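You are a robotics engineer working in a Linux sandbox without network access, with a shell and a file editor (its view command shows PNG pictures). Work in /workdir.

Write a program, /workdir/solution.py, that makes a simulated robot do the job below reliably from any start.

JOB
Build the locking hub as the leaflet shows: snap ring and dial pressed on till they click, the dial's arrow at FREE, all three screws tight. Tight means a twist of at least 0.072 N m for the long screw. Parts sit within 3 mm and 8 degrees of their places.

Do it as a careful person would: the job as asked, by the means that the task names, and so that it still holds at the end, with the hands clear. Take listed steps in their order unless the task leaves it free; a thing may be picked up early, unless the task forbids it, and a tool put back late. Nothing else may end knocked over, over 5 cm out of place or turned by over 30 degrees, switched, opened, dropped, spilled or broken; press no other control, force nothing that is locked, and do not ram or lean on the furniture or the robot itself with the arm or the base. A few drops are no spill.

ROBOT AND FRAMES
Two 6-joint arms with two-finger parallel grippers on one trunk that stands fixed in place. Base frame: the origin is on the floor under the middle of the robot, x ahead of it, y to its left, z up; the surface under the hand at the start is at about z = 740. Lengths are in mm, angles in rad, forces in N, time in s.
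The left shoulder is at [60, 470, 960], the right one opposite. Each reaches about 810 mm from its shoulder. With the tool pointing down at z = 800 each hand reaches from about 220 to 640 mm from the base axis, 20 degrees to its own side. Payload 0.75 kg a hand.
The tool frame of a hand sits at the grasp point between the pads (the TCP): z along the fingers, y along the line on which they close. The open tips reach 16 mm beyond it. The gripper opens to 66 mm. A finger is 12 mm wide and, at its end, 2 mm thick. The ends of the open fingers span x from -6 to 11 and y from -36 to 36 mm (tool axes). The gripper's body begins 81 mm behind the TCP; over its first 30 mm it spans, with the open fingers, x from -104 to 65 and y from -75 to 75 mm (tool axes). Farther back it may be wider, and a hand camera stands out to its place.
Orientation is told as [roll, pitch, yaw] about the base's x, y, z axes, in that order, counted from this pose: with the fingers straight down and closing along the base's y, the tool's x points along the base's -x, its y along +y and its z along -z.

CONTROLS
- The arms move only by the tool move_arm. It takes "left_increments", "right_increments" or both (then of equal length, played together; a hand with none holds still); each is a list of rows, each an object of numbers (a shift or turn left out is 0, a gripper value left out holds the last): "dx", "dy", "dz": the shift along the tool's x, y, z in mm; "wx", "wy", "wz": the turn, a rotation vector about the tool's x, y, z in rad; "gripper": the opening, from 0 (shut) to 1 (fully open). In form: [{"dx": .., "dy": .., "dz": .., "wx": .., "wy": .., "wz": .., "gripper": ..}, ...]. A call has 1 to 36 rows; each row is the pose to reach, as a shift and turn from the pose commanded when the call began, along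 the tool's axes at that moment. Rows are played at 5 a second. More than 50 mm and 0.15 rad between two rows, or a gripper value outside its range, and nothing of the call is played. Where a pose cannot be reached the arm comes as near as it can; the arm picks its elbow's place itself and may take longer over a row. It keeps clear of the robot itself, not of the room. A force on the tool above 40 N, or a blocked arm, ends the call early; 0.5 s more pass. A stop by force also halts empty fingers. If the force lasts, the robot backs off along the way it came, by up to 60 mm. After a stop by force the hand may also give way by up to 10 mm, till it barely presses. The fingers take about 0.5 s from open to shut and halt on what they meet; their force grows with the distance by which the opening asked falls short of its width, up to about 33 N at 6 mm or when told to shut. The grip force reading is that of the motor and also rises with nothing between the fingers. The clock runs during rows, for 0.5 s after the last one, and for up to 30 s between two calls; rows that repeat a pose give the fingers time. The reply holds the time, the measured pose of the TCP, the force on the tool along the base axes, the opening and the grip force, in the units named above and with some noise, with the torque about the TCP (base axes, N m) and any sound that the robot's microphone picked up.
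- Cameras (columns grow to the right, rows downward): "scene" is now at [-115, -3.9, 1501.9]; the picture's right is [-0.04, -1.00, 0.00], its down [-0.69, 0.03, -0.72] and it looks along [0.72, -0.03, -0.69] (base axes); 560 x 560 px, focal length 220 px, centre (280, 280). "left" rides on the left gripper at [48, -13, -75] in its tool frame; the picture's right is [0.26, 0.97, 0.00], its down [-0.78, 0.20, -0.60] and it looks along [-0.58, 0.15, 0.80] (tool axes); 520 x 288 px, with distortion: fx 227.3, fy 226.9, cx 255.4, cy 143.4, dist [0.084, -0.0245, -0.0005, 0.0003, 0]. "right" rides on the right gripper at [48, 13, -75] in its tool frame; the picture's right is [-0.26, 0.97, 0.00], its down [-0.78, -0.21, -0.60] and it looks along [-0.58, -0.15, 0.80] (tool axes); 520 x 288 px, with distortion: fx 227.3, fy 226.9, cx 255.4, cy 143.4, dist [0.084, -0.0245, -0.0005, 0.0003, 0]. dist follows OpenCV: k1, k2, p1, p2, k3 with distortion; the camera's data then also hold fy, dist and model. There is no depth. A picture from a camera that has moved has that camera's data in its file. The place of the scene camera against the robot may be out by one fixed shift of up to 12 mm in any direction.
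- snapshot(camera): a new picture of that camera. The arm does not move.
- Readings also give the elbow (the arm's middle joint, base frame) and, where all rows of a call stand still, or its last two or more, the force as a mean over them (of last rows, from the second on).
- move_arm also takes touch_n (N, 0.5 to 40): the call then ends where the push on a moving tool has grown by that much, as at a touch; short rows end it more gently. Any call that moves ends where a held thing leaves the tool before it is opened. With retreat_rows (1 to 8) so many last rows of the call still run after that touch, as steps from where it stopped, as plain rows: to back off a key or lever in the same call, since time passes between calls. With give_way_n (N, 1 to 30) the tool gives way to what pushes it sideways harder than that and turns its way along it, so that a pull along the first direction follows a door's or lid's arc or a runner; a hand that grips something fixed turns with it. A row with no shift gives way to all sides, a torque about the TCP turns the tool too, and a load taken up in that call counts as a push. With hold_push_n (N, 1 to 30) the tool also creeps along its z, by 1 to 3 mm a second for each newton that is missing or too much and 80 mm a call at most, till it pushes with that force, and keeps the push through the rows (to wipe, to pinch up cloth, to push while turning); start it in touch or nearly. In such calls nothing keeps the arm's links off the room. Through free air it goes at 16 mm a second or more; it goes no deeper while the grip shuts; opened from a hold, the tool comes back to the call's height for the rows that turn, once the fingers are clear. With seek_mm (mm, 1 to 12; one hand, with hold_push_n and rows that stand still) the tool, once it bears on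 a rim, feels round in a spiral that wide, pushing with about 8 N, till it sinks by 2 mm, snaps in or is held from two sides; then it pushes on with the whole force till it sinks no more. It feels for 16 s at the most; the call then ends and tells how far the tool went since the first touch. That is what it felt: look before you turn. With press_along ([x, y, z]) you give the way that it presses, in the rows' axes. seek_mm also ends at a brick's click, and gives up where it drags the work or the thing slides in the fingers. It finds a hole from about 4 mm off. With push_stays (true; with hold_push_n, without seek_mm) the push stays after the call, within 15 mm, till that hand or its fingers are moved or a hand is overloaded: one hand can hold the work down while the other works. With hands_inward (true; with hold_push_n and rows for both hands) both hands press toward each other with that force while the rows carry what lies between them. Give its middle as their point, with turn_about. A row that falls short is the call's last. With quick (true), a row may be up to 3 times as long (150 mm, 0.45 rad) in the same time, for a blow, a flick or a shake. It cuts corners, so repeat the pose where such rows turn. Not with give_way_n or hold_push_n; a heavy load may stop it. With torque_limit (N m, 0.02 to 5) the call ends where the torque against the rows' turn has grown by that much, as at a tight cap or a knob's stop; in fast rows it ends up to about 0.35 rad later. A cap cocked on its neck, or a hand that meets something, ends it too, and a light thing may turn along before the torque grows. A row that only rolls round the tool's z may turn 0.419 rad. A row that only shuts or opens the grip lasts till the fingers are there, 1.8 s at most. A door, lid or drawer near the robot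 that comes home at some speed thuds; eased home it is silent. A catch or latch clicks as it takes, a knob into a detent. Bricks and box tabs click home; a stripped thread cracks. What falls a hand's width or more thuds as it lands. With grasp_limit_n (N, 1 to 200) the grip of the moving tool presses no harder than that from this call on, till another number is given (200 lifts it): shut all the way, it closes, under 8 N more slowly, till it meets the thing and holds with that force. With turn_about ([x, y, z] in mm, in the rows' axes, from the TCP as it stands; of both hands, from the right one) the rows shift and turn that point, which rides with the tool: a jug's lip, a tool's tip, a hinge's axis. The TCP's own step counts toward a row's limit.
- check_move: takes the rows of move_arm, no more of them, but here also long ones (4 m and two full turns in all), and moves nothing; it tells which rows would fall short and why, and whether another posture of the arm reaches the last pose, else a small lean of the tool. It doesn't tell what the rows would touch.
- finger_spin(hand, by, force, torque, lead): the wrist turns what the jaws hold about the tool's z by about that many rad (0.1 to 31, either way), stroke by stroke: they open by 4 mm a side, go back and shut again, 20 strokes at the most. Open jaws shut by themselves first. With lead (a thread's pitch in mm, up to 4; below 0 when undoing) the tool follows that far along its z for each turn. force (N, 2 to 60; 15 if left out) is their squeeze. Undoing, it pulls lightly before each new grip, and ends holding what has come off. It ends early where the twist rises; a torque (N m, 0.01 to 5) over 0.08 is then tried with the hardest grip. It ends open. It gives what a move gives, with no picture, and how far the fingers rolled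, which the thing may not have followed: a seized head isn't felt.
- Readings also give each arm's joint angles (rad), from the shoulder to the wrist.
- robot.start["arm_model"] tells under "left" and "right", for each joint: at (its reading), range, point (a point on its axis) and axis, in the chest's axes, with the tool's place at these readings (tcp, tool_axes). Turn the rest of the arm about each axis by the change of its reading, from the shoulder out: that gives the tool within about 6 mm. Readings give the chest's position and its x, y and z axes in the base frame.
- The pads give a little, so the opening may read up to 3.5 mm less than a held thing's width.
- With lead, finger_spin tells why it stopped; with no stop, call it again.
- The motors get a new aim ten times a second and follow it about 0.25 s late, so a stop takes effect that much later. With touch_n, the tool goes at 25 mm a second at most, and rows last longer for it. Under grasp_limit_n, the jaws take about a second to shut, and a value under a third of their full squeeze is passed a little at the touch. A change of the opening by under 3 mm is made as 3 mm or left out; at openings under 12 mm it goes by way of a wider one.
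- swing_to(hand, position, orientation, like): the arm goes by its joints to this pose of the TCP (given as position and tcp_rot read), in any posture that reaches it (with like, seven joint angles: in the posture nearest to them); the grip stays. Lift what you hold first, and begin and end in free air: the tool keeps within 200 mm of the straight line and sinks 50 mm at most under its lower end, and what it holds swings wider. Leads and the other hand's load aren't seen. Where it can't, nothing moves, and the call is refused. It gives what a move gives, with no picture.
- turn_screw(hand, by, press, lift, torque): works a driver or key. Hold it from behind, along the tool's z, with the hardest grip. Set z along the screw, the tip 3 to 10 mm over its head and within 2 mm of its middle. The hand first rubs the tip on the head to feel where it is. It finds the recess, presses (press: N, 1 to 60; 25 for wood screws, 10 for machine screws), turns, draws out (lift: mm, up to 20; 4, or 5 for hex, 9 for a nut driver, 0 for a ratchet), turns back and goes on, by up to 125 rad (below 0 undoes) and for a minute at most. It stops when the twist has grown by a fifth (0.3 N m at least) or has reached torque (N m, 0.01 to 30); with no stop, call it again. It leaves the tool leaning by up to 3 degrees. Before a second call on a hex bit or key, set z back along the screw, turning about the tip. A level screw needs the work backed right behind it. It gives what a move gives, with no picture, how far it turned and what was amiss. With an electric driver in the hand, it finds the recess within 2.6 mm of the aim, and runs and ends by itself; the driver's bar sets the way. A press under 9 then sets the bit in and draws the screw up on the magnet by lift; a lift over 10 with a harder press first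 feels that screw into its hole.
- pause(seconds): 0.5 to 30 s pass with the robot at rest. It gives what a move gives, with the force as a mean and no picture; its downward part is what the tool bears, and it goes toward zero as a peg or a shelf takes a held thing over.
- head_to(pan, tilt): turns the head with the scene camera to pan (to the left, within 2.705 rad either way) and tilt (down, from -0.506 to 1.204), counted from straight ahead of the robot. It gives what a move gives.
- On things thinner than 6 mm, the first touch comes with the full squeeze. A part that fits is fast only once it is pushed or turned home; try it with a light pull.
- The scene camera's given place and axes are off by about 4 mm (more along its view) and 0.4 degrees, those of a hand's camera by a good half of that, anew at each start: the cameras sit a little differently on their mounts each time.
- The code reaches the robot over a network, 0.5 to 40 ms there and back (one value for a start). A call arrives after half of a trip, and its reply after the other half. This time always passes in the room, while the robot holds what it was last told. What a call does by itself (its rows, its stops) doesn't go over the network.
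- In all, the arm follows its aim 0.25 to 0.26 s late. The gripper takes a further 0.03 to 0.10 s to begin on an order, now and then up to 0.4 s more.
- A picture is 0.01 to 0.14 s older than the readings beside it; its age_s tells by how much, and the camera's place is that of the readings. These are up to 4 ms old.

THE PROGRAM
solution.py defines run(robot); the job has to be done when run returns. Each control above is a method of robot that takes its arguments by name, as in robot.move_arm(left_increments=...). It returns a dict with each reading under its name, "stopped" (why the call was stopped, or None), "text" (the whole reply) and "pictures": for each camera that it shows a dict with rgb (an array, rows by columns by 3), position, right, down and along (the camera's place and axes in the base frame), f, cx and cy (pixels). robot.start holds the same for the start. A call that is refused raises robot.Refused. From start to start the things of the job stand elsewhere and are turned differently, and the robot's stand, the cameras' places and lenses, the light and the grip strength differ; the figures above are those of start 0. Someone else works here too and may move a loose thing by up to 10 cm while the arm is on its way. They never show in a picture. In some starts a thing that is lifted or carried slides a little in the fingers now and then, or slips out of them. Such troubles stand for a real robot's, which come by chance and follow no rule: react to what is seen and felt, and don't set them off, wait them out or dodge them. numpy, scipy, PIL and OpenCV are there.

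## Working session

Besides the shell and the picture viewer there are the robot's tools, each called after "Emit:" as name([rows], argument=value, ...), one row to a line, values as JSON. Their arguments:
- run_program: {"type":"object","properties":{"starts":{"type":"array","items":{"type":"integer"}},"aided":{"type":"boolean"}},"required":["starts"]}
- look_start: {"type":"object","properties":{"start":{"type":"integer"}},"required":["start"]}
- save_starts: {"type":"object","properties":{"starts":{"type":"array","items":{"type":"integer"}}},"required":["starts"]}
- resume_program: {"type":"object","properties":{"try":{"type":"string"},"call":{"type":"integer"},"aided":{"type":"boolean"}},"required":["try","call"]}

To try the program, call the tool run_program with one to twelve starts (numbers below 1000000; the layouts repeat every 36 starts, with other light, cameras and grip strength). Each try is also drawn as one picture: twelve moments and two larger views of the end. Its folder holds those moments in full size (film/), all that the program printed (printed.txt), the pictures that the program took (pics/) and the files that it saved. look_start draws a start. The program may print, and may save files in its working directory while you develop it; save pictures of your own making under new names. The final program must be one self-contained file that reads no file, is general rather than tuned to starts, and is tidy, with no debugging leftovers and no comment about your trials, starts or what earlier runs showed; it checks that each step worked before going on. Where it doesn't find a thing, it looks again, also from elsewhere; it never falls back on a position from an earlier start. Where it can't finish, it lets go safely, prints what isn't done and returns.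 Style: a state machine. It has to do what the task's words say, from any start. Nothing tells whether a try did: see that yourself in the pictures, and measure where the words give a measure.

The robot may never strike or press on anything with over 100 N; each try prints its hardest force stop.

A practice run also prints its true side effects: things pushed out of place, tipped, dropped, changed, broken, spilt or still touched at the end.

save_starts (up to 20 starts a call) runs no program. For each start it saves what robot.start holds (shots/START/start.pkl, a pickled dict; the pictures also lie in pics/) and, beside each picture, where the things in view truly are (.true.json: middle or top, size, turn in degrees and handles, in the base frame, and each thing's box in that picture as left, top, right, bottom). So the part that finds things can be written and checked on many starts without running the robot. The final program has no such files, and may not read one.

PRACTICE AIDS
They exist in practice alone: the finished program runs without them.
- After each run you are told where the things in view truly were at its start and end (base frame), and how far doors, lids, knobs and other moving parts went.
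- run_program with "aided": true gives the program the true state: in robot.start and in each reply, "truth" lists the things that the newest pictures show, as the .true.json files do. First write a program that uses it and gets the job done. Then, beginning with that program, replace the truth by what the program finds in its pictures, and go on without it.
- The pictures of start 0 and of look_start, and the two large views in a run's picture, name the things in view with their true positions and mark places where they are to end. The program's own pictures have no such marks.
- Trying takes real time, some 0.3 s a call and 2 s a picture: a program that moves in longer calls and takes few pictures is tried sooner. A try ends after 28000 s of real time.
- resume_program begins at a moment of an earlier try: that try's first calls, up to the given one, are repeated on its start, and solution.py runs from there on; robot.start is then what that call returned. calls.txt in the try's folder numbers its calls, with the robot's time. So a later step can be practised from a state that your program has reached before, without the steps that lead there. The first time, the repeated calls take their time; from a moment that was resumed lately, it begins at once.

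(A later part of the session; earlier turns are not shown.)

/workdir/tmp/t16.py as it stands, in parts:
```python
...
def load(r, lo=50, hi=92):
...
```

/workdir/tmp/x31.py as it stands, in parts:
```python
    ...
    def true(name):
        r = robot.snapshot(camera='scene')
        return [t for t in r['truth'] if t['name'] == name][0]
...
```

```bash
cd /workdir; cat tmp/off.py; cat tmp/t30.py; cat tmp/t32.py; cat tr.sh d.sh; cat tmp/sub.py; sed -n 1,114p src/b_kin.py
```

```text
# offline access to a checkpoint: w=load_ck(run,tag)
import os,sys
exec(open('/workdir/tmp/env.py').read())
os.makedirs('/tmp/off',exist_ok=True); os.chdir('/tmp/off')
exec(open('/workdir/tmp/dev.py').read())
def say(*a): print(*a)
def note(*a): pass
def note_pose(*a): pass
class _Fake: start={}; Refused=Exception
def load_ck(run,tag): return restore(_Fake(),rundir(run)+'/ck_%s.pkl'%tag)
def newpic(e):
    p=Picture(e['pic'],e['place'].copy()); p.blocked=np.unpackbits(e['blocked'])[:p.blocked.size].reshape(p.blocked.shape); p.index=-1; return p
import re,glob,collections
R=collections.defaultdict(list)
for f in sorted(glob.glob('/workdir/runs/0[56]*_start*/dbg.txt')):
    run=f.split('/')[-2]
    if int(run[:3]) not in (55,58,61,64,65): continue
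    s=open(f).read(); n=int(run.split('start')[1])
    b=re.findall(r'calibrated.*\[\s*(\S+)\s+(\S+)\s*\]\n',s); d=re.findall(r'PLAN stubby screwdriver (\w+) worth (\S+) at \[\s*(\S+)\s+(\S+)',s)
    e=re.search(r'END t \d+ real \d+ fitted (\d+) tight (\d)',s)
    if b: R[n%36].append((run[:3],round(float(b[-1][0])),round(float(b[-1][1])),(d[0][0][0],d[0][2],d[0][3]) if d else None,len(d),len(re.findall('TIGHTEN',s)),e and e[1]+'/'+e[2]))
for k in sorted(R):
    r=R[k]; print(k,r[-1][1:3],next((x[3] for x in r if x[3]),None),' '.join('%s:p%d,t%d,%s'%(x[0],x[4],x[5],x[6]) for x in r))
exec(open('/workdir/tmp/off.py').read())
def say(*a): pass
import glob
for run in sys.argv[1:]:
    w=load_ck(run,'d1[012]_1'.replace('[012]',sorted(glob.glob(rundir(run)+'/ck_d1?_1.pkl'),key=os.path.getmtime)[0][-7]))
    d=w.driver; arm=w.move.arm; q,held=w.driver_rest
    for a in w.arms: a.set_trim(np.eye(4))
    d.pose=arm.true_pose(q)@held; arm.held=None; w.setbacks=0
    out=[]
    for s in w.parts[10:13]:
        s.tries=0; m=w.driver_grip([s])
        if not m.arm: out.append('none'); continue
        arc=longest_arc(m.arm,swing(m.arm,w.goal(s,d.entry),m.grip,d.give),hand_points(d.span),w.surroundings(d),2.0)
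        out.append('%s lean %.2f arc %3.0f odds %.2f worth %.1f'%(m.arm.side[0],np.arccos(-m.grip[2,2]),np.degrees(SWING_STEP*len(arc)),s.prospect(arc@inv(m.grip))[0],m.worth))
    print(run,np.round(w.base.pose[:2,3]),np.round(d.pose[:2,3]),' | '.join(out),flush=True)
#!/bin/bash
# tr.sh run : troubles per start
for d in runs/$1_start*; do echo "## ${d##*start}: $(awk '/^== c/{c=$2} /^TROUBLE|JUDGE not|^SHOVE|^CRASH/{s=$0; sub(/TROUBLE Trouble (the )?/,"",s); sub(/ setbacks.*/,"",s); sub(/ *JUDGE not seated */,"J",s); gsub(/ +/," ",s); if(c!=l){printf "<%s> ",c; l=c}; printf "%s; ",substr(s,1,60)} /^END/{print $0}' $d/dbg.txt)"; done
#!/bin/bash
# d.sh run_start 'from-pattern' nlines [width]
awk -v p="$2" '$0~p{f=1} f{print}' runs/$1/dbg.txt | grep -v "calibrated\|  hub \|push \|poke \|approach\|stroke\| expected\|fixtures\|fall short" | cut -c1-${4:-200} | head -${3:-30}
def sub(p, old, new):
    p='/workdir/src/'+p if '/' not in p else p
    s=open(p).read(); assert s.count(old)==1, (p, old, s.count(old)); open(p,'w').write(s.replace(old,new))


# ---------------------------------------------------------------- kinematics

TOOL_DOWN = np.diag([-1.0, 1.0, -1.0])
UPPER_ARM = np.array([59.55, 0.0, 300.0])
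FOREARM = 300.0
HAND = 199.75
FULL_STRETCH, EASY_STRETCH = 598.0, 594.0
EASY_LOW = np.array([-2.9, -1.7, 0.2, -2.6, 0.2, -2.93])
EASY_HIGH = np.array([2.9, 1.19, 2.98, 2.6, 2.08, 2.93])
WRIST_SAG = 8e-3
STIFFNESS = np.array([60.0, 280.0, 270.0, 55.0, 110.0, 6.0])


def tool_axes(heading, lean):
    """Fingers pointing down and, by `lean`, forward along `heading`; they close on a level line."""
    return rot_z(heading) @ rot_y(-lean) @ TOOL_DOWN


def heading_of(T):
    return float(np.arctan2(-T[0, 1], T[1, 1]))


class Chain:
    """The joints of one arm.

    `offsets` holds what the six readings and the shoulder's place are out by, and `trim` the small motion
    that is still to be added where the hand is at work.
    """

    def __init__(self, side):
        self.sign = 1.0 if side == "right" else -1.0
        self.shoulder = np.array([60.0, -470.0 * self.sign, 960.0])
        self.offsets, self.trim = np.zeros(9), np.eye(4)

    def nominal(self, q):
        A = rot_z(self.sign * q[0]) @ rot_y(q[1])
        elbow = self.shoulder + A @ UPPER_ARM
        A = A @ rot_y(q[2])
        wrist = elbow + FOREARM * A[:, 2]
        A = A @ rot_z(self.sign * q[3]) @ rot_y(q[4]) @ rot_z(self.sign * q[5])
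        return pose(wrist + HAND * A[:, 2], A)

    def solve(self, T):
        """The joints that give nominal poses, or the stretched arm that comes nearest to them."""
        x, y, z = np.moveaxis(T[..., :3, 3] - HAND * T[..., :3, 2] - self.shoulder, -1, 0)
        upper, bend, d = norm(UPPER_ARM), np.arctan2(UPPER_ARM[0], UPPER_ARM[2]), np.sqrt(x * x + y * y + z * z)
        lift = np.arccos(np.clip((upper ** 2 + d * d - FOREARM ** 2) / (2 * upper * d), -1, 1))
        q0, q1 = np.arctan2(y, x), np.arctan2(np.hypot(x, y), z) - lift - bend
        q2 = np.arccos(np.clip((d * d - upper ** 2 - FOREARM ** 2) / (2 * upper * FOREARM), -1, 1)) + bend
        c, s, cc, ss = np.cos(q0), np.sin(q0), np.cos(q1 + q2), np.sin(q1 + q2)
        forearm = np.array([[c * cc, s * cc, -ss], [-s, c, 0 * c], [c * ss, s * ss, cc]])
        M = np.einsum("ik...,...kj->ij...", forearm, T[..., :3, :3])
        return np.stack([self.sign * q0, q1, q2, self.sign * np.arctan2(M[1, 2], M[0, 2]),
                         np.arccos(np.clip(M[2, 2], -1, 1)), self.sign * np.arctan2(M[2, 1], -M[2, 0])], -1)

    def error(self, q):
        """True joints less read joints: the offsets, and the wrist giving under the hand's weight."""
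        A = rot_y(q[1] + q[2]) @ rot_z(self.sign * q[3])
        moment = np.cross(A @ [np.sin(q[4]), 0, np.cos(q[4])], -UP)
        sag = WRIST_SAG * np.array([0, 0, 0, self.sign * moment @ A[:, 2], moment @ A[:, 1], 0])
        return self.offsets[:6] + sag

    def true_pose(self, q):
        return self.trim @ shifted(self.nominal(q + self.error(q)), self.offsets[6:])

    def as_drawn(self, T):
        """True poses as those of an arm whose shoulder is in its place."""
        return shifted(inv(self.trim) @ T, -self.offsets[6:])

    def joints(self, T):
        """The joint readings at which the tool truly has this pose."""
        q = self.solve(self.as_drawn(T))
        return q - self.error(q - self.offsets[:6])

    def strain(self, q, point, force, torque):
        """How far the motors' aims must lead the joints to bear on a point of the tool (N and N m, base axes)."""
        T, load = self.nominal(q), np.zeros(6)
        for joint, nudge in enumerate(1e-5 * np.eye(6)):
            S = self.nominal(q + nudge)
            load[joint] = (apply(S, point) - apply(T, point)) @ force / 1000 + rot_log(S[:3, :3] @ T[:3, :3].T) @ torque
        return load / 1e-5 / STIFFNESS

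    def azimuth(self, point):
        return float(np.arctan2(point[1] - self.shoulder[1], point[0] - self.shoulder[0]))

    def stretch(self, T):
        T = self.as_drawn(T)
        return np.linalg.norm(T[..., :3, 3] - HAND * T[..., :3, 2] - self.shoulder, axis=-1)

    def slack(self, T):
        """How far poses lie within the arm's easy range, in mm; below zero they lie outside."""
        q, stretch = self.solve(self.as_drawn(T)) - self.offsets[:6], self.stretch(T)
        joints = np.minimum(q - EASY_LOW, EASY_HIGH - q).min(-1)
        return np.minimum(np.minimum(FULL_STRETCH - stretch, stretch - 190.0), 200.0 * joints)

    def raised(self, T, level):
        """A pose over T at this height at least, drawn toward the shoulder as far as the reach needs."""
        T = shifted(T, UP * max(level - T[2, 3], 0))
        inward = polar(-2.0, self.azimuth(T[:3, 3] - HAND * T[:3, 2]))
        while self.stretch(T) > FULL_STRETCH + 2.0:
            T = shifted(T, inward)
        return T

    def leant(self, T, point, give=0.0):
        """Pose T, tipped about a point of the tool as far as the reach needs, and by up to `give` to ease it."""
        centre = apply(T, point)
        R = rot_exp(polar(0.01, self.azimuth(centre) - np.pi / 2))
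        for step in range(30):
            if self.stretch(T) < (EASY_STRETCH if 0.01 * (step + 0.5) < give else FULL_STRETCH + 3.0):
                break
            T = pose(centre + R @ (T[:3, 3] - centre), R @ T[:3, :3])
        return T
```

```bash
cd /workdir; export OMP_NUM_THREADS=1 OPENBLAS_NUM_THREADS=1; ./tr.sh 065 | sed 's/J\[[^]]*\];//g' | cut -c1-700; ./d.sh 065_start33 'PLAN hub cover' 45 220; python3 tmp/t30.py
```

```text
## 184: <c0>   <c1>   <c4>  <c6> two views of the hub body do not agree in close_in; hub body is not where it was in close_in; <c13> fingers do not get hold of the screw in run_down; <c13ttt>   END t 2549 real 4796 fitted 14 tight 3 troubles 3
## 32: <c0>   <c1>   <c4>  <c7> two views of the clutch ring do not agree in close_in; clutch ring is not where it was in close_in; <c13ttt>  END t 2232 real 4266 fitted 14 tight 3 troubles 2
## 33: <c0>   <c1>   <c3>  <c4>  <c9> hub cover is not seen on the hub in inspect; hub cover is not seen on the hub in inspect; hub cover is not seen on the hub in inspect; hub cover is not seen on the hub in inspect; hub cover is not seen on the hub in inspect; hub cover is not seen on the hub in inspect; END t 1861 real 2823 fitted 9 tight 0 troubles 6
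## 34: <c0>   <c1>   <c4>  <c10> two views of the long screw do not agree in close_in; <c13> fingers do not get hold of the screw in run_down; <c13ttt>  END t 2092 real 4248 fitted 14 tight 3 troubles 2
## 35: <c0>   <c1>   <c4>  <c13ttt>  END t 2104 real 3960 fitted 14 tight 3 troubles 0
## 56: <c0> dowel pin is not where it was in close_in;   <c1> dowel pin is not where it was in close_in; dowel pin is not where it was in close_in;   <c4>  <c9> hub cover is not where it was in close_in; fingers missed the hub cover in pick; <c13> hub is not seen from the side in tighten; hub is not seen from the side in tighten; hub is not seen from the side in tighten; stubby screwdriver is not where it was in close_in; <c13t> two views of the stubby screwdriver do not agree in close_in; stubby screwdriver is not where it was in close_in; END t 4217 real 6989 fitted 13 tight 1 troubles 11
## 57: <c0>   <c1> dowel pin is not where it was in close_in; fingers missed the dowel pin in pick; fingers missed the dowel pin in pick; dowel pin is not where it was in close_in;   <c4>  <c13ttt>  END t 2181 real 3769 fitted 14 tight 3 troubles 4
## 60: <c0>   <c1>   <c4>  <c13ttt>  END t 2263 real 4275 fitted 14 tight 3 troubles 0
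## 62: <c0>   <c1>   <c4>  <c13> fingers do not get hold of the screw in run_down; <c13ttt>   END t 2245 real 4226 fitted 14 tight 3 troubles 1
## 64: <c0>   <c1>   <c4>  <c9> no hand can take the hub cover in plan; no hand can take the hub cover in plan; no hand can take the hub cover in plan; <c13ttt>  END t 2780 real 5428 fitted 14 tight 3 troubles 3
## 65: <c0>   <c1>   <c4>  <c9> hub cover is not where it was in close_in; <c13ttt>  END t 2446 real 4509 fitted 14 tight 3 troubles 1
## 66: <c0>   <c1>   <c4>  <c9>  <c13ttt>  END t 2024 real 4035 fitted 14 tight 3 troubles 0
PLAN hub cover right worth 1.27 at [558. -43. 740.] tilt 0.00 lean 0.66 heading 89 turn 0 [380. -40.] True  t 827
  first pic 169 score 0.73 [-0.8 -1.8  0.8  0.  -0.2 -0.2] 
  second pic 170 score [0.75 0.66] [-0.7 -0.   0.9  0.1  0.4 -0. ] [556.32 -44.89 741.8 ]
  miss (0, 0, -8.0) [-0.09  0.39  0.18]
  width 41.7 force 8.3
PLAN hub cover left worth 2.17 at [394. -43. 740.] tilt 0.00 lean 0.20 heading -1 turn 0 None False  t 866
  first pic 171 score 0.85 [ 1.2  1.5  1.2 -0.1 -0.1  0.1] 
  second pic 172 score [0.85 0.84] [ 0.1  0.1  0.6 -0.3  0.1  0.1] [395.12 -41.64 741.79]
  miss (0, 0, -8.0) [ 0.81  1.31 -4.87]
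  width 40.4 force 33.2
  hand pics [173] part [0.76] hub [] w 40.4 slid [ 0.   0.4  0.   0.1 -0.2  0.5]
== h9 call 717 t 889 real 1500
  hand pics [176, 177] part [0.71 0.61] hub [0.73 0.74 0.17 0.44 0.   0.46 0.   0.41] w 40.4 slid [-0.  -0.  -0.  -0.2  0.  -0.1]
    off [ 0.2 -0.4 58.8 -0.5  0.3 -0.2] cams [ 1.5  0.5 -0.1 -0.2  0.   0. ] [-0.5  0.5 -0.1  0.  -0.   0. ] 
  hand pics [178, 179] part [0.76 0.61] hub [0.7  0.73 0.69 0.49 0.   0.69 0.   0.18] w 40.4 slid [-0.1  0.   0.   0.2  0.1  0.1]
    off [-0.8  1.3 53.7 -0.3  0.3  0.5] cams [-0.7  0.3  0.  -0.3  0.1  0. ] [ 0.5 -0.6  0.2 -0.  -0.  -0. ] 
  hand pics [180, 181] part [0.76 0.58] hub [0.73 0.76 0.19 0.47 0.   0.62 0.   0.09] w 40.4 slid [-0.  -0.   0.   0.1  0.1  0. ]
    off [ 0.4  1.  53.7  0.   0.5  0.2] cams [ 0.4  0.2  0.  -0.   0.1  0. ] [ 0.  -0.2  0.  -0.  -0.  -0. ] 
  hand pics [182, 183] part [0.74 0.59] hub [0.77 0.78 0.2  0.44 0.   0.51 0.   0.16] w 40.4 slid [-0.  0.  0.  0.  0.  0.]
    off [ 0.4  0.3 53.8 -0.   0.2  0. ] cams [ 0.2 -0.3 -0.  -0.1  0.   0. ] [ 0.1 -0.4 -0.   0.  -0.  -0. ] 
== i9 call 743 t 925 real 1570
  inspect pics [184, 185] part [0.17 0.23] hub [0.46 0.81 0.25 0.59 0.   0.   0.22 0.  ] off [ -0.8  -0.7  11.    3.2 -11.7  32.9] 
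== n9 call 750 t 932 real 1598
TROUBLE Trouble the hub cover is not seen on the hub in inspect setbacks 0.5 t 932
 sought hub cover 0.14 0 None 
  streak 0.51 [ 689. -256.]
 sought long screw 0.50 3 None 
  inspect pics [223, 224] part [0.2 0.3] hub [0.43 0.73 0.35 0.64 0.   0.   0.13 0.73] off [ 0.1  1.5 -2.9 -4.3  0.4 14.9] 
== n9 call 876 t 1101 real 1902
TROUBLE Trouble the hub cover is not seen on the hub in inspect setbacks 3.5 t 1101
  [986] TEXT: heard: thud, thud, thud
 sought hub cover 0.15 0 None 
  streak 0.61 [578.  59.]
 sought long screw 0.58 4 (array([590., 351., 752.]), 0) 
  streak 0.61 [578.  59.]
 sought long screw 0.57 3 (array([555.,  72., 744.]), 90) 
  streak 0.61 [578.  59.]
 sought long screw 0.51 3 None 
  inspect pics [262, 263] part [0.14 0.25] hub [0.98 0.76 0.71 0.71 0.   0.06 0.38 0.55] off [ -2.6   0.3   8.4  -0.5  12.6 -23.3] 
== n9 call 1002 t 1272 real 2206
TROUBLE Trouble the hub cover is not seen on the hub in inspect setbacks 6.5 t 1272
 sought hub cover 0.15 0 None 
 sought long screw 0.97 1 (array([582., 310., 753.]), 0) 
 sought long screw 0.92 0 (array([577., 270., 752.]), 0) 
 sought hub cover 0.14 0 None 
0 (493, -65) ('r', '605.', '-360.') 055:p2,t4,14/3 061:p2,t7,14/3
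1 (445, 137) ('r', '665.', '-147.') 055:p0,t0,10/0 061:p2,t5,14/3
2 (448, 89) ('l', '515.', '-90.') 055:p5,t4,14/3 061:p0,t0,1/0
3 (501, -15) ('r', '607.', '-247.') 055:p2,t4,14/3 061:p1,t4,14/3
4 (496, -17) ('r', '553.', '-337.') 055:p1,t3,14/3 061:p0,t0,9/0 065:p1,t4,14/3
5 (499, -9) ('r', '622.', '-217.') 055:p3,t4,14/3 061:p2,t6,13/3
6 (547, 34) ('r', '601.', '-279.') 055:p8,t3,13/0 058:p0,t0,9/0 061:p3,t7,14/3
7 (491, 137) ('r', '645.', '-152.') 055:p19,t12,13/2 058:p2,t4,14/3
8 (445, 37) ('r', '586.', '-169.') 058:p2,t7,14/3
9 (546, 26) ('r', '634.', '-292.') 055:p6,t6,14/3 058:p3,t10,14/3 061:p2,t5,14/3
10 (504, 89) ('r', '565.', '-269.') 055:p11,t9,13/1 058:p4,t7,14/3
11 (492, 83) ('r', '623.', '-195.') 058:p4,t6,13/1 061:p1,t4,14/3
12 (441, -68) ('r', '524.', '-301.') 058:p1,t3,14/3
13 (496, -63) ('r', '622.', '-394.') 058:p1,t3,14/3
14 (493, 86) ('r', '478.', '-187.') 055:p4,t8,14/3 058:p1,t3,14/3
15 (446, 35) ('r', '587.', '-217.') 058:p1,t3,14/3
16 (437, 87) ('r', '547.', '-114.') 058:p1,t3,14/3
17 (445, -65) ('r', '578.', '-251.') 055:p1,t3,14/3 061:p0,t0,13/0
18 (498, -9) ('r', '639.', '-341.') 058:p0,t0,9/0 061:p1,t3,14/3
19 (448, -12) ('r', '583.', '-324.') 061:p1,t3,14/3
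20 (547, 135) ('r', '701.', '-88.') 064:p0,t0,9/0 065:p14,t6,13/1
21 (442, 139) ('l', '515.', '-152.') 064:p4,t6,13/0 065:p1,t3,14/3
22 (441, -69) ('r', '576.', '-312.') 064:p1,t3,14/3
23 (501, 83) ('r', '671.', '-89.') 064:p2,t5,14/3
24 (438, 38) ('r', '546.', '-203.') 064:p0,t0,None 065:p1,t4,14/3
25 (497, -16) ('r', '538.', '-365.') 064:p2,t5,14/3
26 (498, 82) ('r', '635.', '-242.') 064:p3,t7,14/3 065:p1,t3,14/3
27 (495, -13) ('r', '607.', '-266.') 064:p2,t5,14/3
28 (492, -16) ('r', '460.', '-316.') 064:p0,t0,9/0 065:p2,t6,14/3
29 (494, 133) ('r', '617.', '-165.') 064:p5,t3,14/3 065:p3,t5,14/3
30 (496, -21) ('r', '664.', '-252.') 064:p0,t0,9/0 065:p1,t3,14/3
31 (548, 85) ('r', '672.', '-252.') 064:p3,t6,14/3
32 (444, -62) ('r', '559.', '-377.') 065:p2,t5,14/3
33 (504, 90) None 065:p0,t0,9/0
34 (490, -10) ('r', '591.', '-316.') 065:p1,t3,14/3
35 (496, -113) ('r', '535.', '-422.') 065:p1,t4,14/3
```

```bash
cd /workdir; ./d.sh 065_start56 'STUDY' 120 200 | grep -v "hand pics\|off \[\|swept\|turn owed" | head -90
```

```text
STUDY 10 left pic 351 score 0.85 cross 41 cost 0.10 
    floor 1.7
    
== r11 call 1541 t 2238 real 3996
== c13 call 1541 t 2238 real 3996
STUDY 11 left pic 355 score 0.94 cross -2 cost 0.10 
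    floor -0.7
    
== r12 call 1603 t 2464 real 4619
== c13 call 1603 t 2464 real 4619
STUDY 12 left pic 359 score 0.99 cross -4 cost 0.10 
STUDY driver pic 360 score 0.56 change -35 cross -107 cost 0.30
PLAN stubby screwdriver right worth 3.19 at [701. -88. 747.] tilt 0.03 lean 1.00 heading 43 turn 0 None False  t 2484
  first pic 361 score 0.71 [ 3.9  2.4  0.8 -0.4 -2.5  0.1] 
  second pic 362 score [0.58 0.48] [ 0.1 -0.2 -2.   2.5 -0.3 -0. ] [695.98 -88.55 746.13]
  miss [0.63 0.73 0.02]
  width 35.2 force 32.9
  odds [(10, 0.0), (11, 0.0), (12, np.float64(0.9))] pivot 0.05
== d12_1 call 1626 t 2506 real 4655
TIGHTEN 12 arc 72 from -154 start -167 cross -4 
TROUBLE Trouble the hub is not seen from the side in tighten setbacks 1 t 2528
   stowed 
STUDY driver pic 372 score 0.47 change 18 cross -179 cost 0.33
PLAN stubby screwdriver right worth 2.21 at [698. -86. 748.] tilt 0.03 lean 1.00 heading 21 turn 0 None False  t 2592
  first pic 373 score 0.76 [-6.9 -0.1 -2.5 -1.3  2.6 -0.3] 
  second pic 374 score [0.71 0.57] [ 1.3 -0.   1.8  0.8  1.   0.3] [703.29 -85.44 746.81]
  miss [1.11 0.43 0.82]
  width 32.9 force 33.3
  odds [(10, 0.0), (11, 0.0), (12, np.float64(0.37))] pivot 0.06
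== d12_2 call 1698 t 2614 real 4777
TIGHTEN 12 arc 76 from -113 start -117 cross -4 
TROUBLE Trouble the hub is not seen from the side in tighten setbacks 3 t 2637
   stowed 
STUDY 12 left pic 386 score 0.82 cross -5 cost -0.05 
STUDY driver pic 387 score 0.62 change 12 cross -167 cost 0.22
PLAN stubby screwdriver right worth 2.29 at [701. -84. 748.] tilt 0.04 lean 1.05 heading 53 turn 0 None False  t 2735
  first pic 388 score 0.76 [-0.9  1.7 -0.6 -0.   3.6 -0.6] 
  second pic 389 score [0.75 0.64] [ 0.6  0.4  0.5  0.5 -0.3  0. ] [702.05 -85.53 748.27]
  miss [ 0.66 -0.73 -1.11]
  width 35.2 force 33.5
  odds [(10, 0.0), (11, np.float64(0.11)), (12, np.float64(0.61))] pivot 0.04
== d12_3 call 1787 t 2755 real 4925
TIGHTEN 12 arc 79 from -132 start -167 cross -5 
TROUBLE Trouble the hub is not seen from the side in tighten setbacks 5 t 2788
   stowed 
STUDY driver pic 400 score 0.58 change -10 cross -88 cost 0.25
PLAN stubby screwdriver right worth 2.32 at [702. -81. 759.] tilt 0.09 lean 1.00 heading 12 turn 0 None False  t 2830
  first pic 401 score 0.28 [12.9  0.9 -1.5 -0.3  0.6  0. ] 
TROUBLE Trouble the stubby screwdriver is not where it was in close_in setbacks 6 t 2838
 sought stubby screwdriver 0.43 1 None 
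PLAN stubby screwdriver right worth 2.33 at [696. -89. 747.] tilt 0.01 lean 1.00 heading 14 turn 0 None False  t 2952
  first pic 438 score 0.73 [  2.3 -10.6  -3.4  -2.2   0.1   0.8] 
PLAN stubby screwdriver right worth 2.19 at [706. -88. 744.] tilt 0.05 lean 1.05 heading 45 turn 0 None False  t 2964
  first pic 439 score 0.71 [ 0.4  8.4  4.   0.  -2.4  0.1] 
  second pic 440 score [0.64 0.63] [ 0.7 -0.5 -1.1  0.3  1.1  0.3] [698.62 -85.85 746.76]
  miss [ 1.14  0.1  -0.73]
  width 35.2 force 33.4
  odds [(10, 0.0), (11, np.float64(0.15)), (12, np.float64(0.44))] pivot 0.03
== d12_4 call 1975 t 2977 real 5149
TIGHTEN 12 arc 79 from 130 start 126 cross -5 
```

```bash
cd /workdir; ls shots | head -50 | tr '\n' ' '; python3 - <<'E'
import json,glob
f=sorted(glob.glob('/workdir/shots/20/pics/*scene*.true.json'))
print(f)
if f:
    d=json.load(open(f[0]))
    for t in (d if isinstance(d,list) else d.get('things',d)): print({k:v for k,v in t.items() if k in('name','centre','size','yaw','foot_top_z','fixed','loose')})
E
```

```text
0 1 10 11 12 13 14 15 16 17 18 19 2 3 36 37 38 39 4 40 41 42 43 44 45 46 47 48 49 5 50 51 52 53 54 55 6 7 8 9 []
```

```bash
cd /workdir; ls shots/0 shots/0/pics; python3 - <<'E'
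import json,glob
f=sorted(glob.glob('/workdir/shots/0/**/*scene*.true.json',recursive=True))
d=json.load(open(f[0]))
for t in (d if isinstance(d,list) else d.get('things',d)): print({k:v for k,v in t.items() if k not in('box',)})
E
ls runs/065_start56 | grep -v "ck_\|pics\|film" | head -20
```

```text
shots/0:
pics
start.pkl

shots/0/pics:
000_left.json
000_left.png
000_left.true.json
000_right.json
000_right.png
000_right.true.json
000_scene.json
000_scene.png
000_scene.true.json
{'name': 'dowel pin', 'centre': [429.0, 261.0, 765.0], 'size': [8.0, 8.0, 26.0], 'yaw': 70.0, 'tilt': 0, 'foot_top_z': [752.0, 778.0]}
{'name': 'bronze thrust washer', 'centre': [386.0, 173.0, 766.0], 'size': [38.0, 38.0, 4.0], 'yaw': -90.0, 'tilt': 0, 'foot_top_z': [764.0, 768.0]}
{'name': 'drive gear', 'centre': [331.0, 19.0, 750.0], 'size': [38.0, 37.0, 20.0], 'yaw': -38.0, 'tilt': 0, 'foot_top_z': [740.0, 760.0]}
{'name': 'return spring', 'centre': [363.0, 305.0, 753.0], 'size': [49.0, 49.0, 26.0], 'yaw': -169.0, 'tilt': 0, 'foot_top_z': [740.0, 766.0]}
{'name': 'hub body', 'centre': [412.0, -252.0, 757.0], 'size': [90.0, 90.0, 34.0], 'yaw': -100.0, 'tilt': 0, 'foot_top_z': [740.0, 774.0]}
{'name': 'clutch ring', 'centre': [359.0, -393.0, 747.0], 'size': [67.0, 59.0, 14.0], 'yaw': 104.0, 'tilt': 0, 'foot_top_z': [740.0, 754.0]}
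{'name': 'nylon cam', 'centre': [481.0, -543.0, 753.0], 'size': [54.0, 54.0, 26.0], 'yaw': -22.0, 'tilt': 0, 'foot_top_z': [740.0, 766.0]}
{'name': 'hub cover', 'centre': [598.0, -135.0, 750.0], 'size': [90.0, 90.0, 20.0], 'yaw': -37.0, 'tilt': 0, 'foot_top_z': [740.0, 760.0]}
{'name': 'snap ring', 'centre': [381.0, 103.0, 767.0], 'size': [28.0, 28.0, 6.0], 'yaw': -90.0, 'tilt': 0, 'foot_top_z': [764.0, 770.0]}
{'name': 'long screw', 'centre': [627.0, 186.0, 784.0], 'size': [9.0, 9.0, 64.0], 'yaw': -76.0, 'tilt': 0, 'foot_top_z': [752.0, 816.0]}
{'name': 'long screw', 'centre': [637.0, 148.0, 784.0], 'size': [9.0, 9.0, 64.0], 'yaw': -76.0, 'tilt': 0, 'foot_top_z': [752.0, 816.0]}
{'name': 'long screw', 'centre': [647.0, 109.0, 784.0], 'size': [9.0, 9.0, 64.0], 'yaw': -76.0, 'tilt': 0, 'foot_top_z': [752.0, 816.0]}
{'name': 'hub dial', 'centre': [506.0, -432.0, 752.0], 'size': [53.0, 53.0, 25.0], 'yaw': -170.0, 'tilt': 0, 'foot_top_z': [740.0, 765.0]}
{'name': 'gear board', 'centre': [421.0, 163.0, 753.0], 'size': [200.0, 150.0, 27.0], 'yaw': -90.0, 'tilt': 0, 'foot_top_z': [740.0, 767.0]}
{'name': 'long screw holder', 'centre': [637.0, 148.0, 766.0], 'size': [140.0, 60.0, 52.0], 'yaw': -76.0, 'tilt': 0, 'foot_top_z': [740.0, 792.0]}
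calls.txt
dbg.txt
fits2.pkl
moves.pkl
printed.txt
solution.py
```

```bash
cd /workdir; ls runs | tail -14; ls runs/065_start56/film; grep -l -i "driver" shots/*/pics/*.true.json | head -3; python3 - <<'E'
import json,glob,collections
c=collections.Counter()
for f in glob.glob('/workdir/shots/*/pics/*.true.json'):
    d=json.load(open(f))
    for t in (d if isinstance(d,list) else d.get('things',d)): c[t['name']]+=1
print(c)
E
```

```text
064_start30
064_start31
065_start184
065_start32
065_start33
065_start34
065_start35
065_start56
065_start57
065_start60
065_start62
065_start64
065_start65
065_start66
00_0s.png
01_76s.png
02_186s.png
03_404s.png
04_774s.png
05_1066s.png
06_1457s.png
07_1992s.png
08_2720s.png
09_3176s.png
10_3705s.png
11_4217s.png
shots/1/pics/000_left.true.json
shots/1/pics/000_right.true.json
shots/1/pics/000_scene.true.json
Counter({'long screw': 318, 'dowel pin': 180, 'bronze thrust washer': 120, 'drive gear': 120, 'return spring': 120, 'hub body': 120, 'clutch ring': 120, 'nylon cam': 120, 'hub cover': 120, 'hub dial': 120, 'snap ring': 114, 'gear board': 108, 'stubby screwdriver': 81, 'long screw holder': 78, 'screwdriver holder': 51})
```

View /workdir/runs/065_start56/film/11_4217s.png

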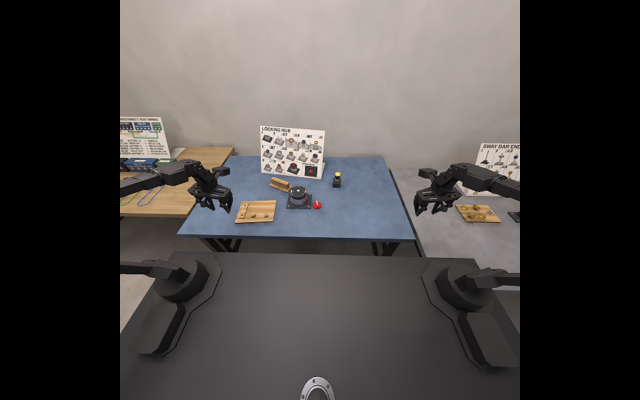

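```bash
cd /workdir; python3 - <<'E'
import json,glob,collections
for n in (1,2,7,10):
  for f in glob.glob('/workdir/shots/%d/pics/*scene.true.json'%n):
    d=json.load(open(f))
    for t in (d if isinstance(d,list) else d.get('things',d)):
        if 'driver' in t['name']: print(n,{k:v for k,v in t.items() if k not in('box',)})
E
cat runs/065_start56/printed.txt | tail -5
```

```text
1 {'name': 'stubby screwdriver', 'centre': [658.0, -155.0, 794.0], 'size': [95.0, 36.0, 33.0], 'yaw': -109.0, 'tilt': 84, 'foot_top_z': [745.0, 843.0], 'handles': [[659.0, -152.0, 820.0]]}
1 {'name': 'screwdriver holder', 'centre': [657.0, -151.0, 760.0], 'size': [50.0, 50.0, 40.0], 'yaw': -102.0, 'tilt': 0, 'foot_top_z': [740.0, 780.0]}
2 {'name': 'stubby screwdriver', 'centre': [515.0, -96.0, 794.0], 'size': [95.0, 36.0, 33.0], 'yaw': -66.0, 'tilt': 84, 'foot_top_z': [745.0, 843.0], 'handles': [[514.0, -93.0, 820.0]]}
2 {'name': 'screwdriver holder', 'centre': [512.0, -93.0, 760.0], 'size': [50.0, 50.0, 40.0], 'yaw': -59.0, 'tilt': 0, 'foot_top_z': [740.0, 780.0]}
7 {'name': 'stubby screwdriver', 'centre': [647.0, -158.0, 794.0], 'size': [95.0, 36.0, 33.0], 'yaw': -78.0, 'tilt': 84, 'foot_top_z': [745.0, 843.0], 'handles': [[646.0, -154.0, 820.0]]}
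10 {'name': 'stubby screwdriver', 'centre': [555.0, -277.0, 794.0], 'size': [95.0, 36.0, 33.0], 'yaw': -97.0, 'tilt': 84, 'foot_top_z': [745.0, 843.0], 'handles': [[555.0, -274.0, 820.0]]}
10 {'name': 'screwdriver holder', 'centre': [554.0, -273.0, 760.0], 'size': [50.0, 50.0, 40.0], 'yaw': -90.0, 'tilt': 0, 'foot_top_z': [740.0, 780.0]}
fitted 13 troubles 11
```

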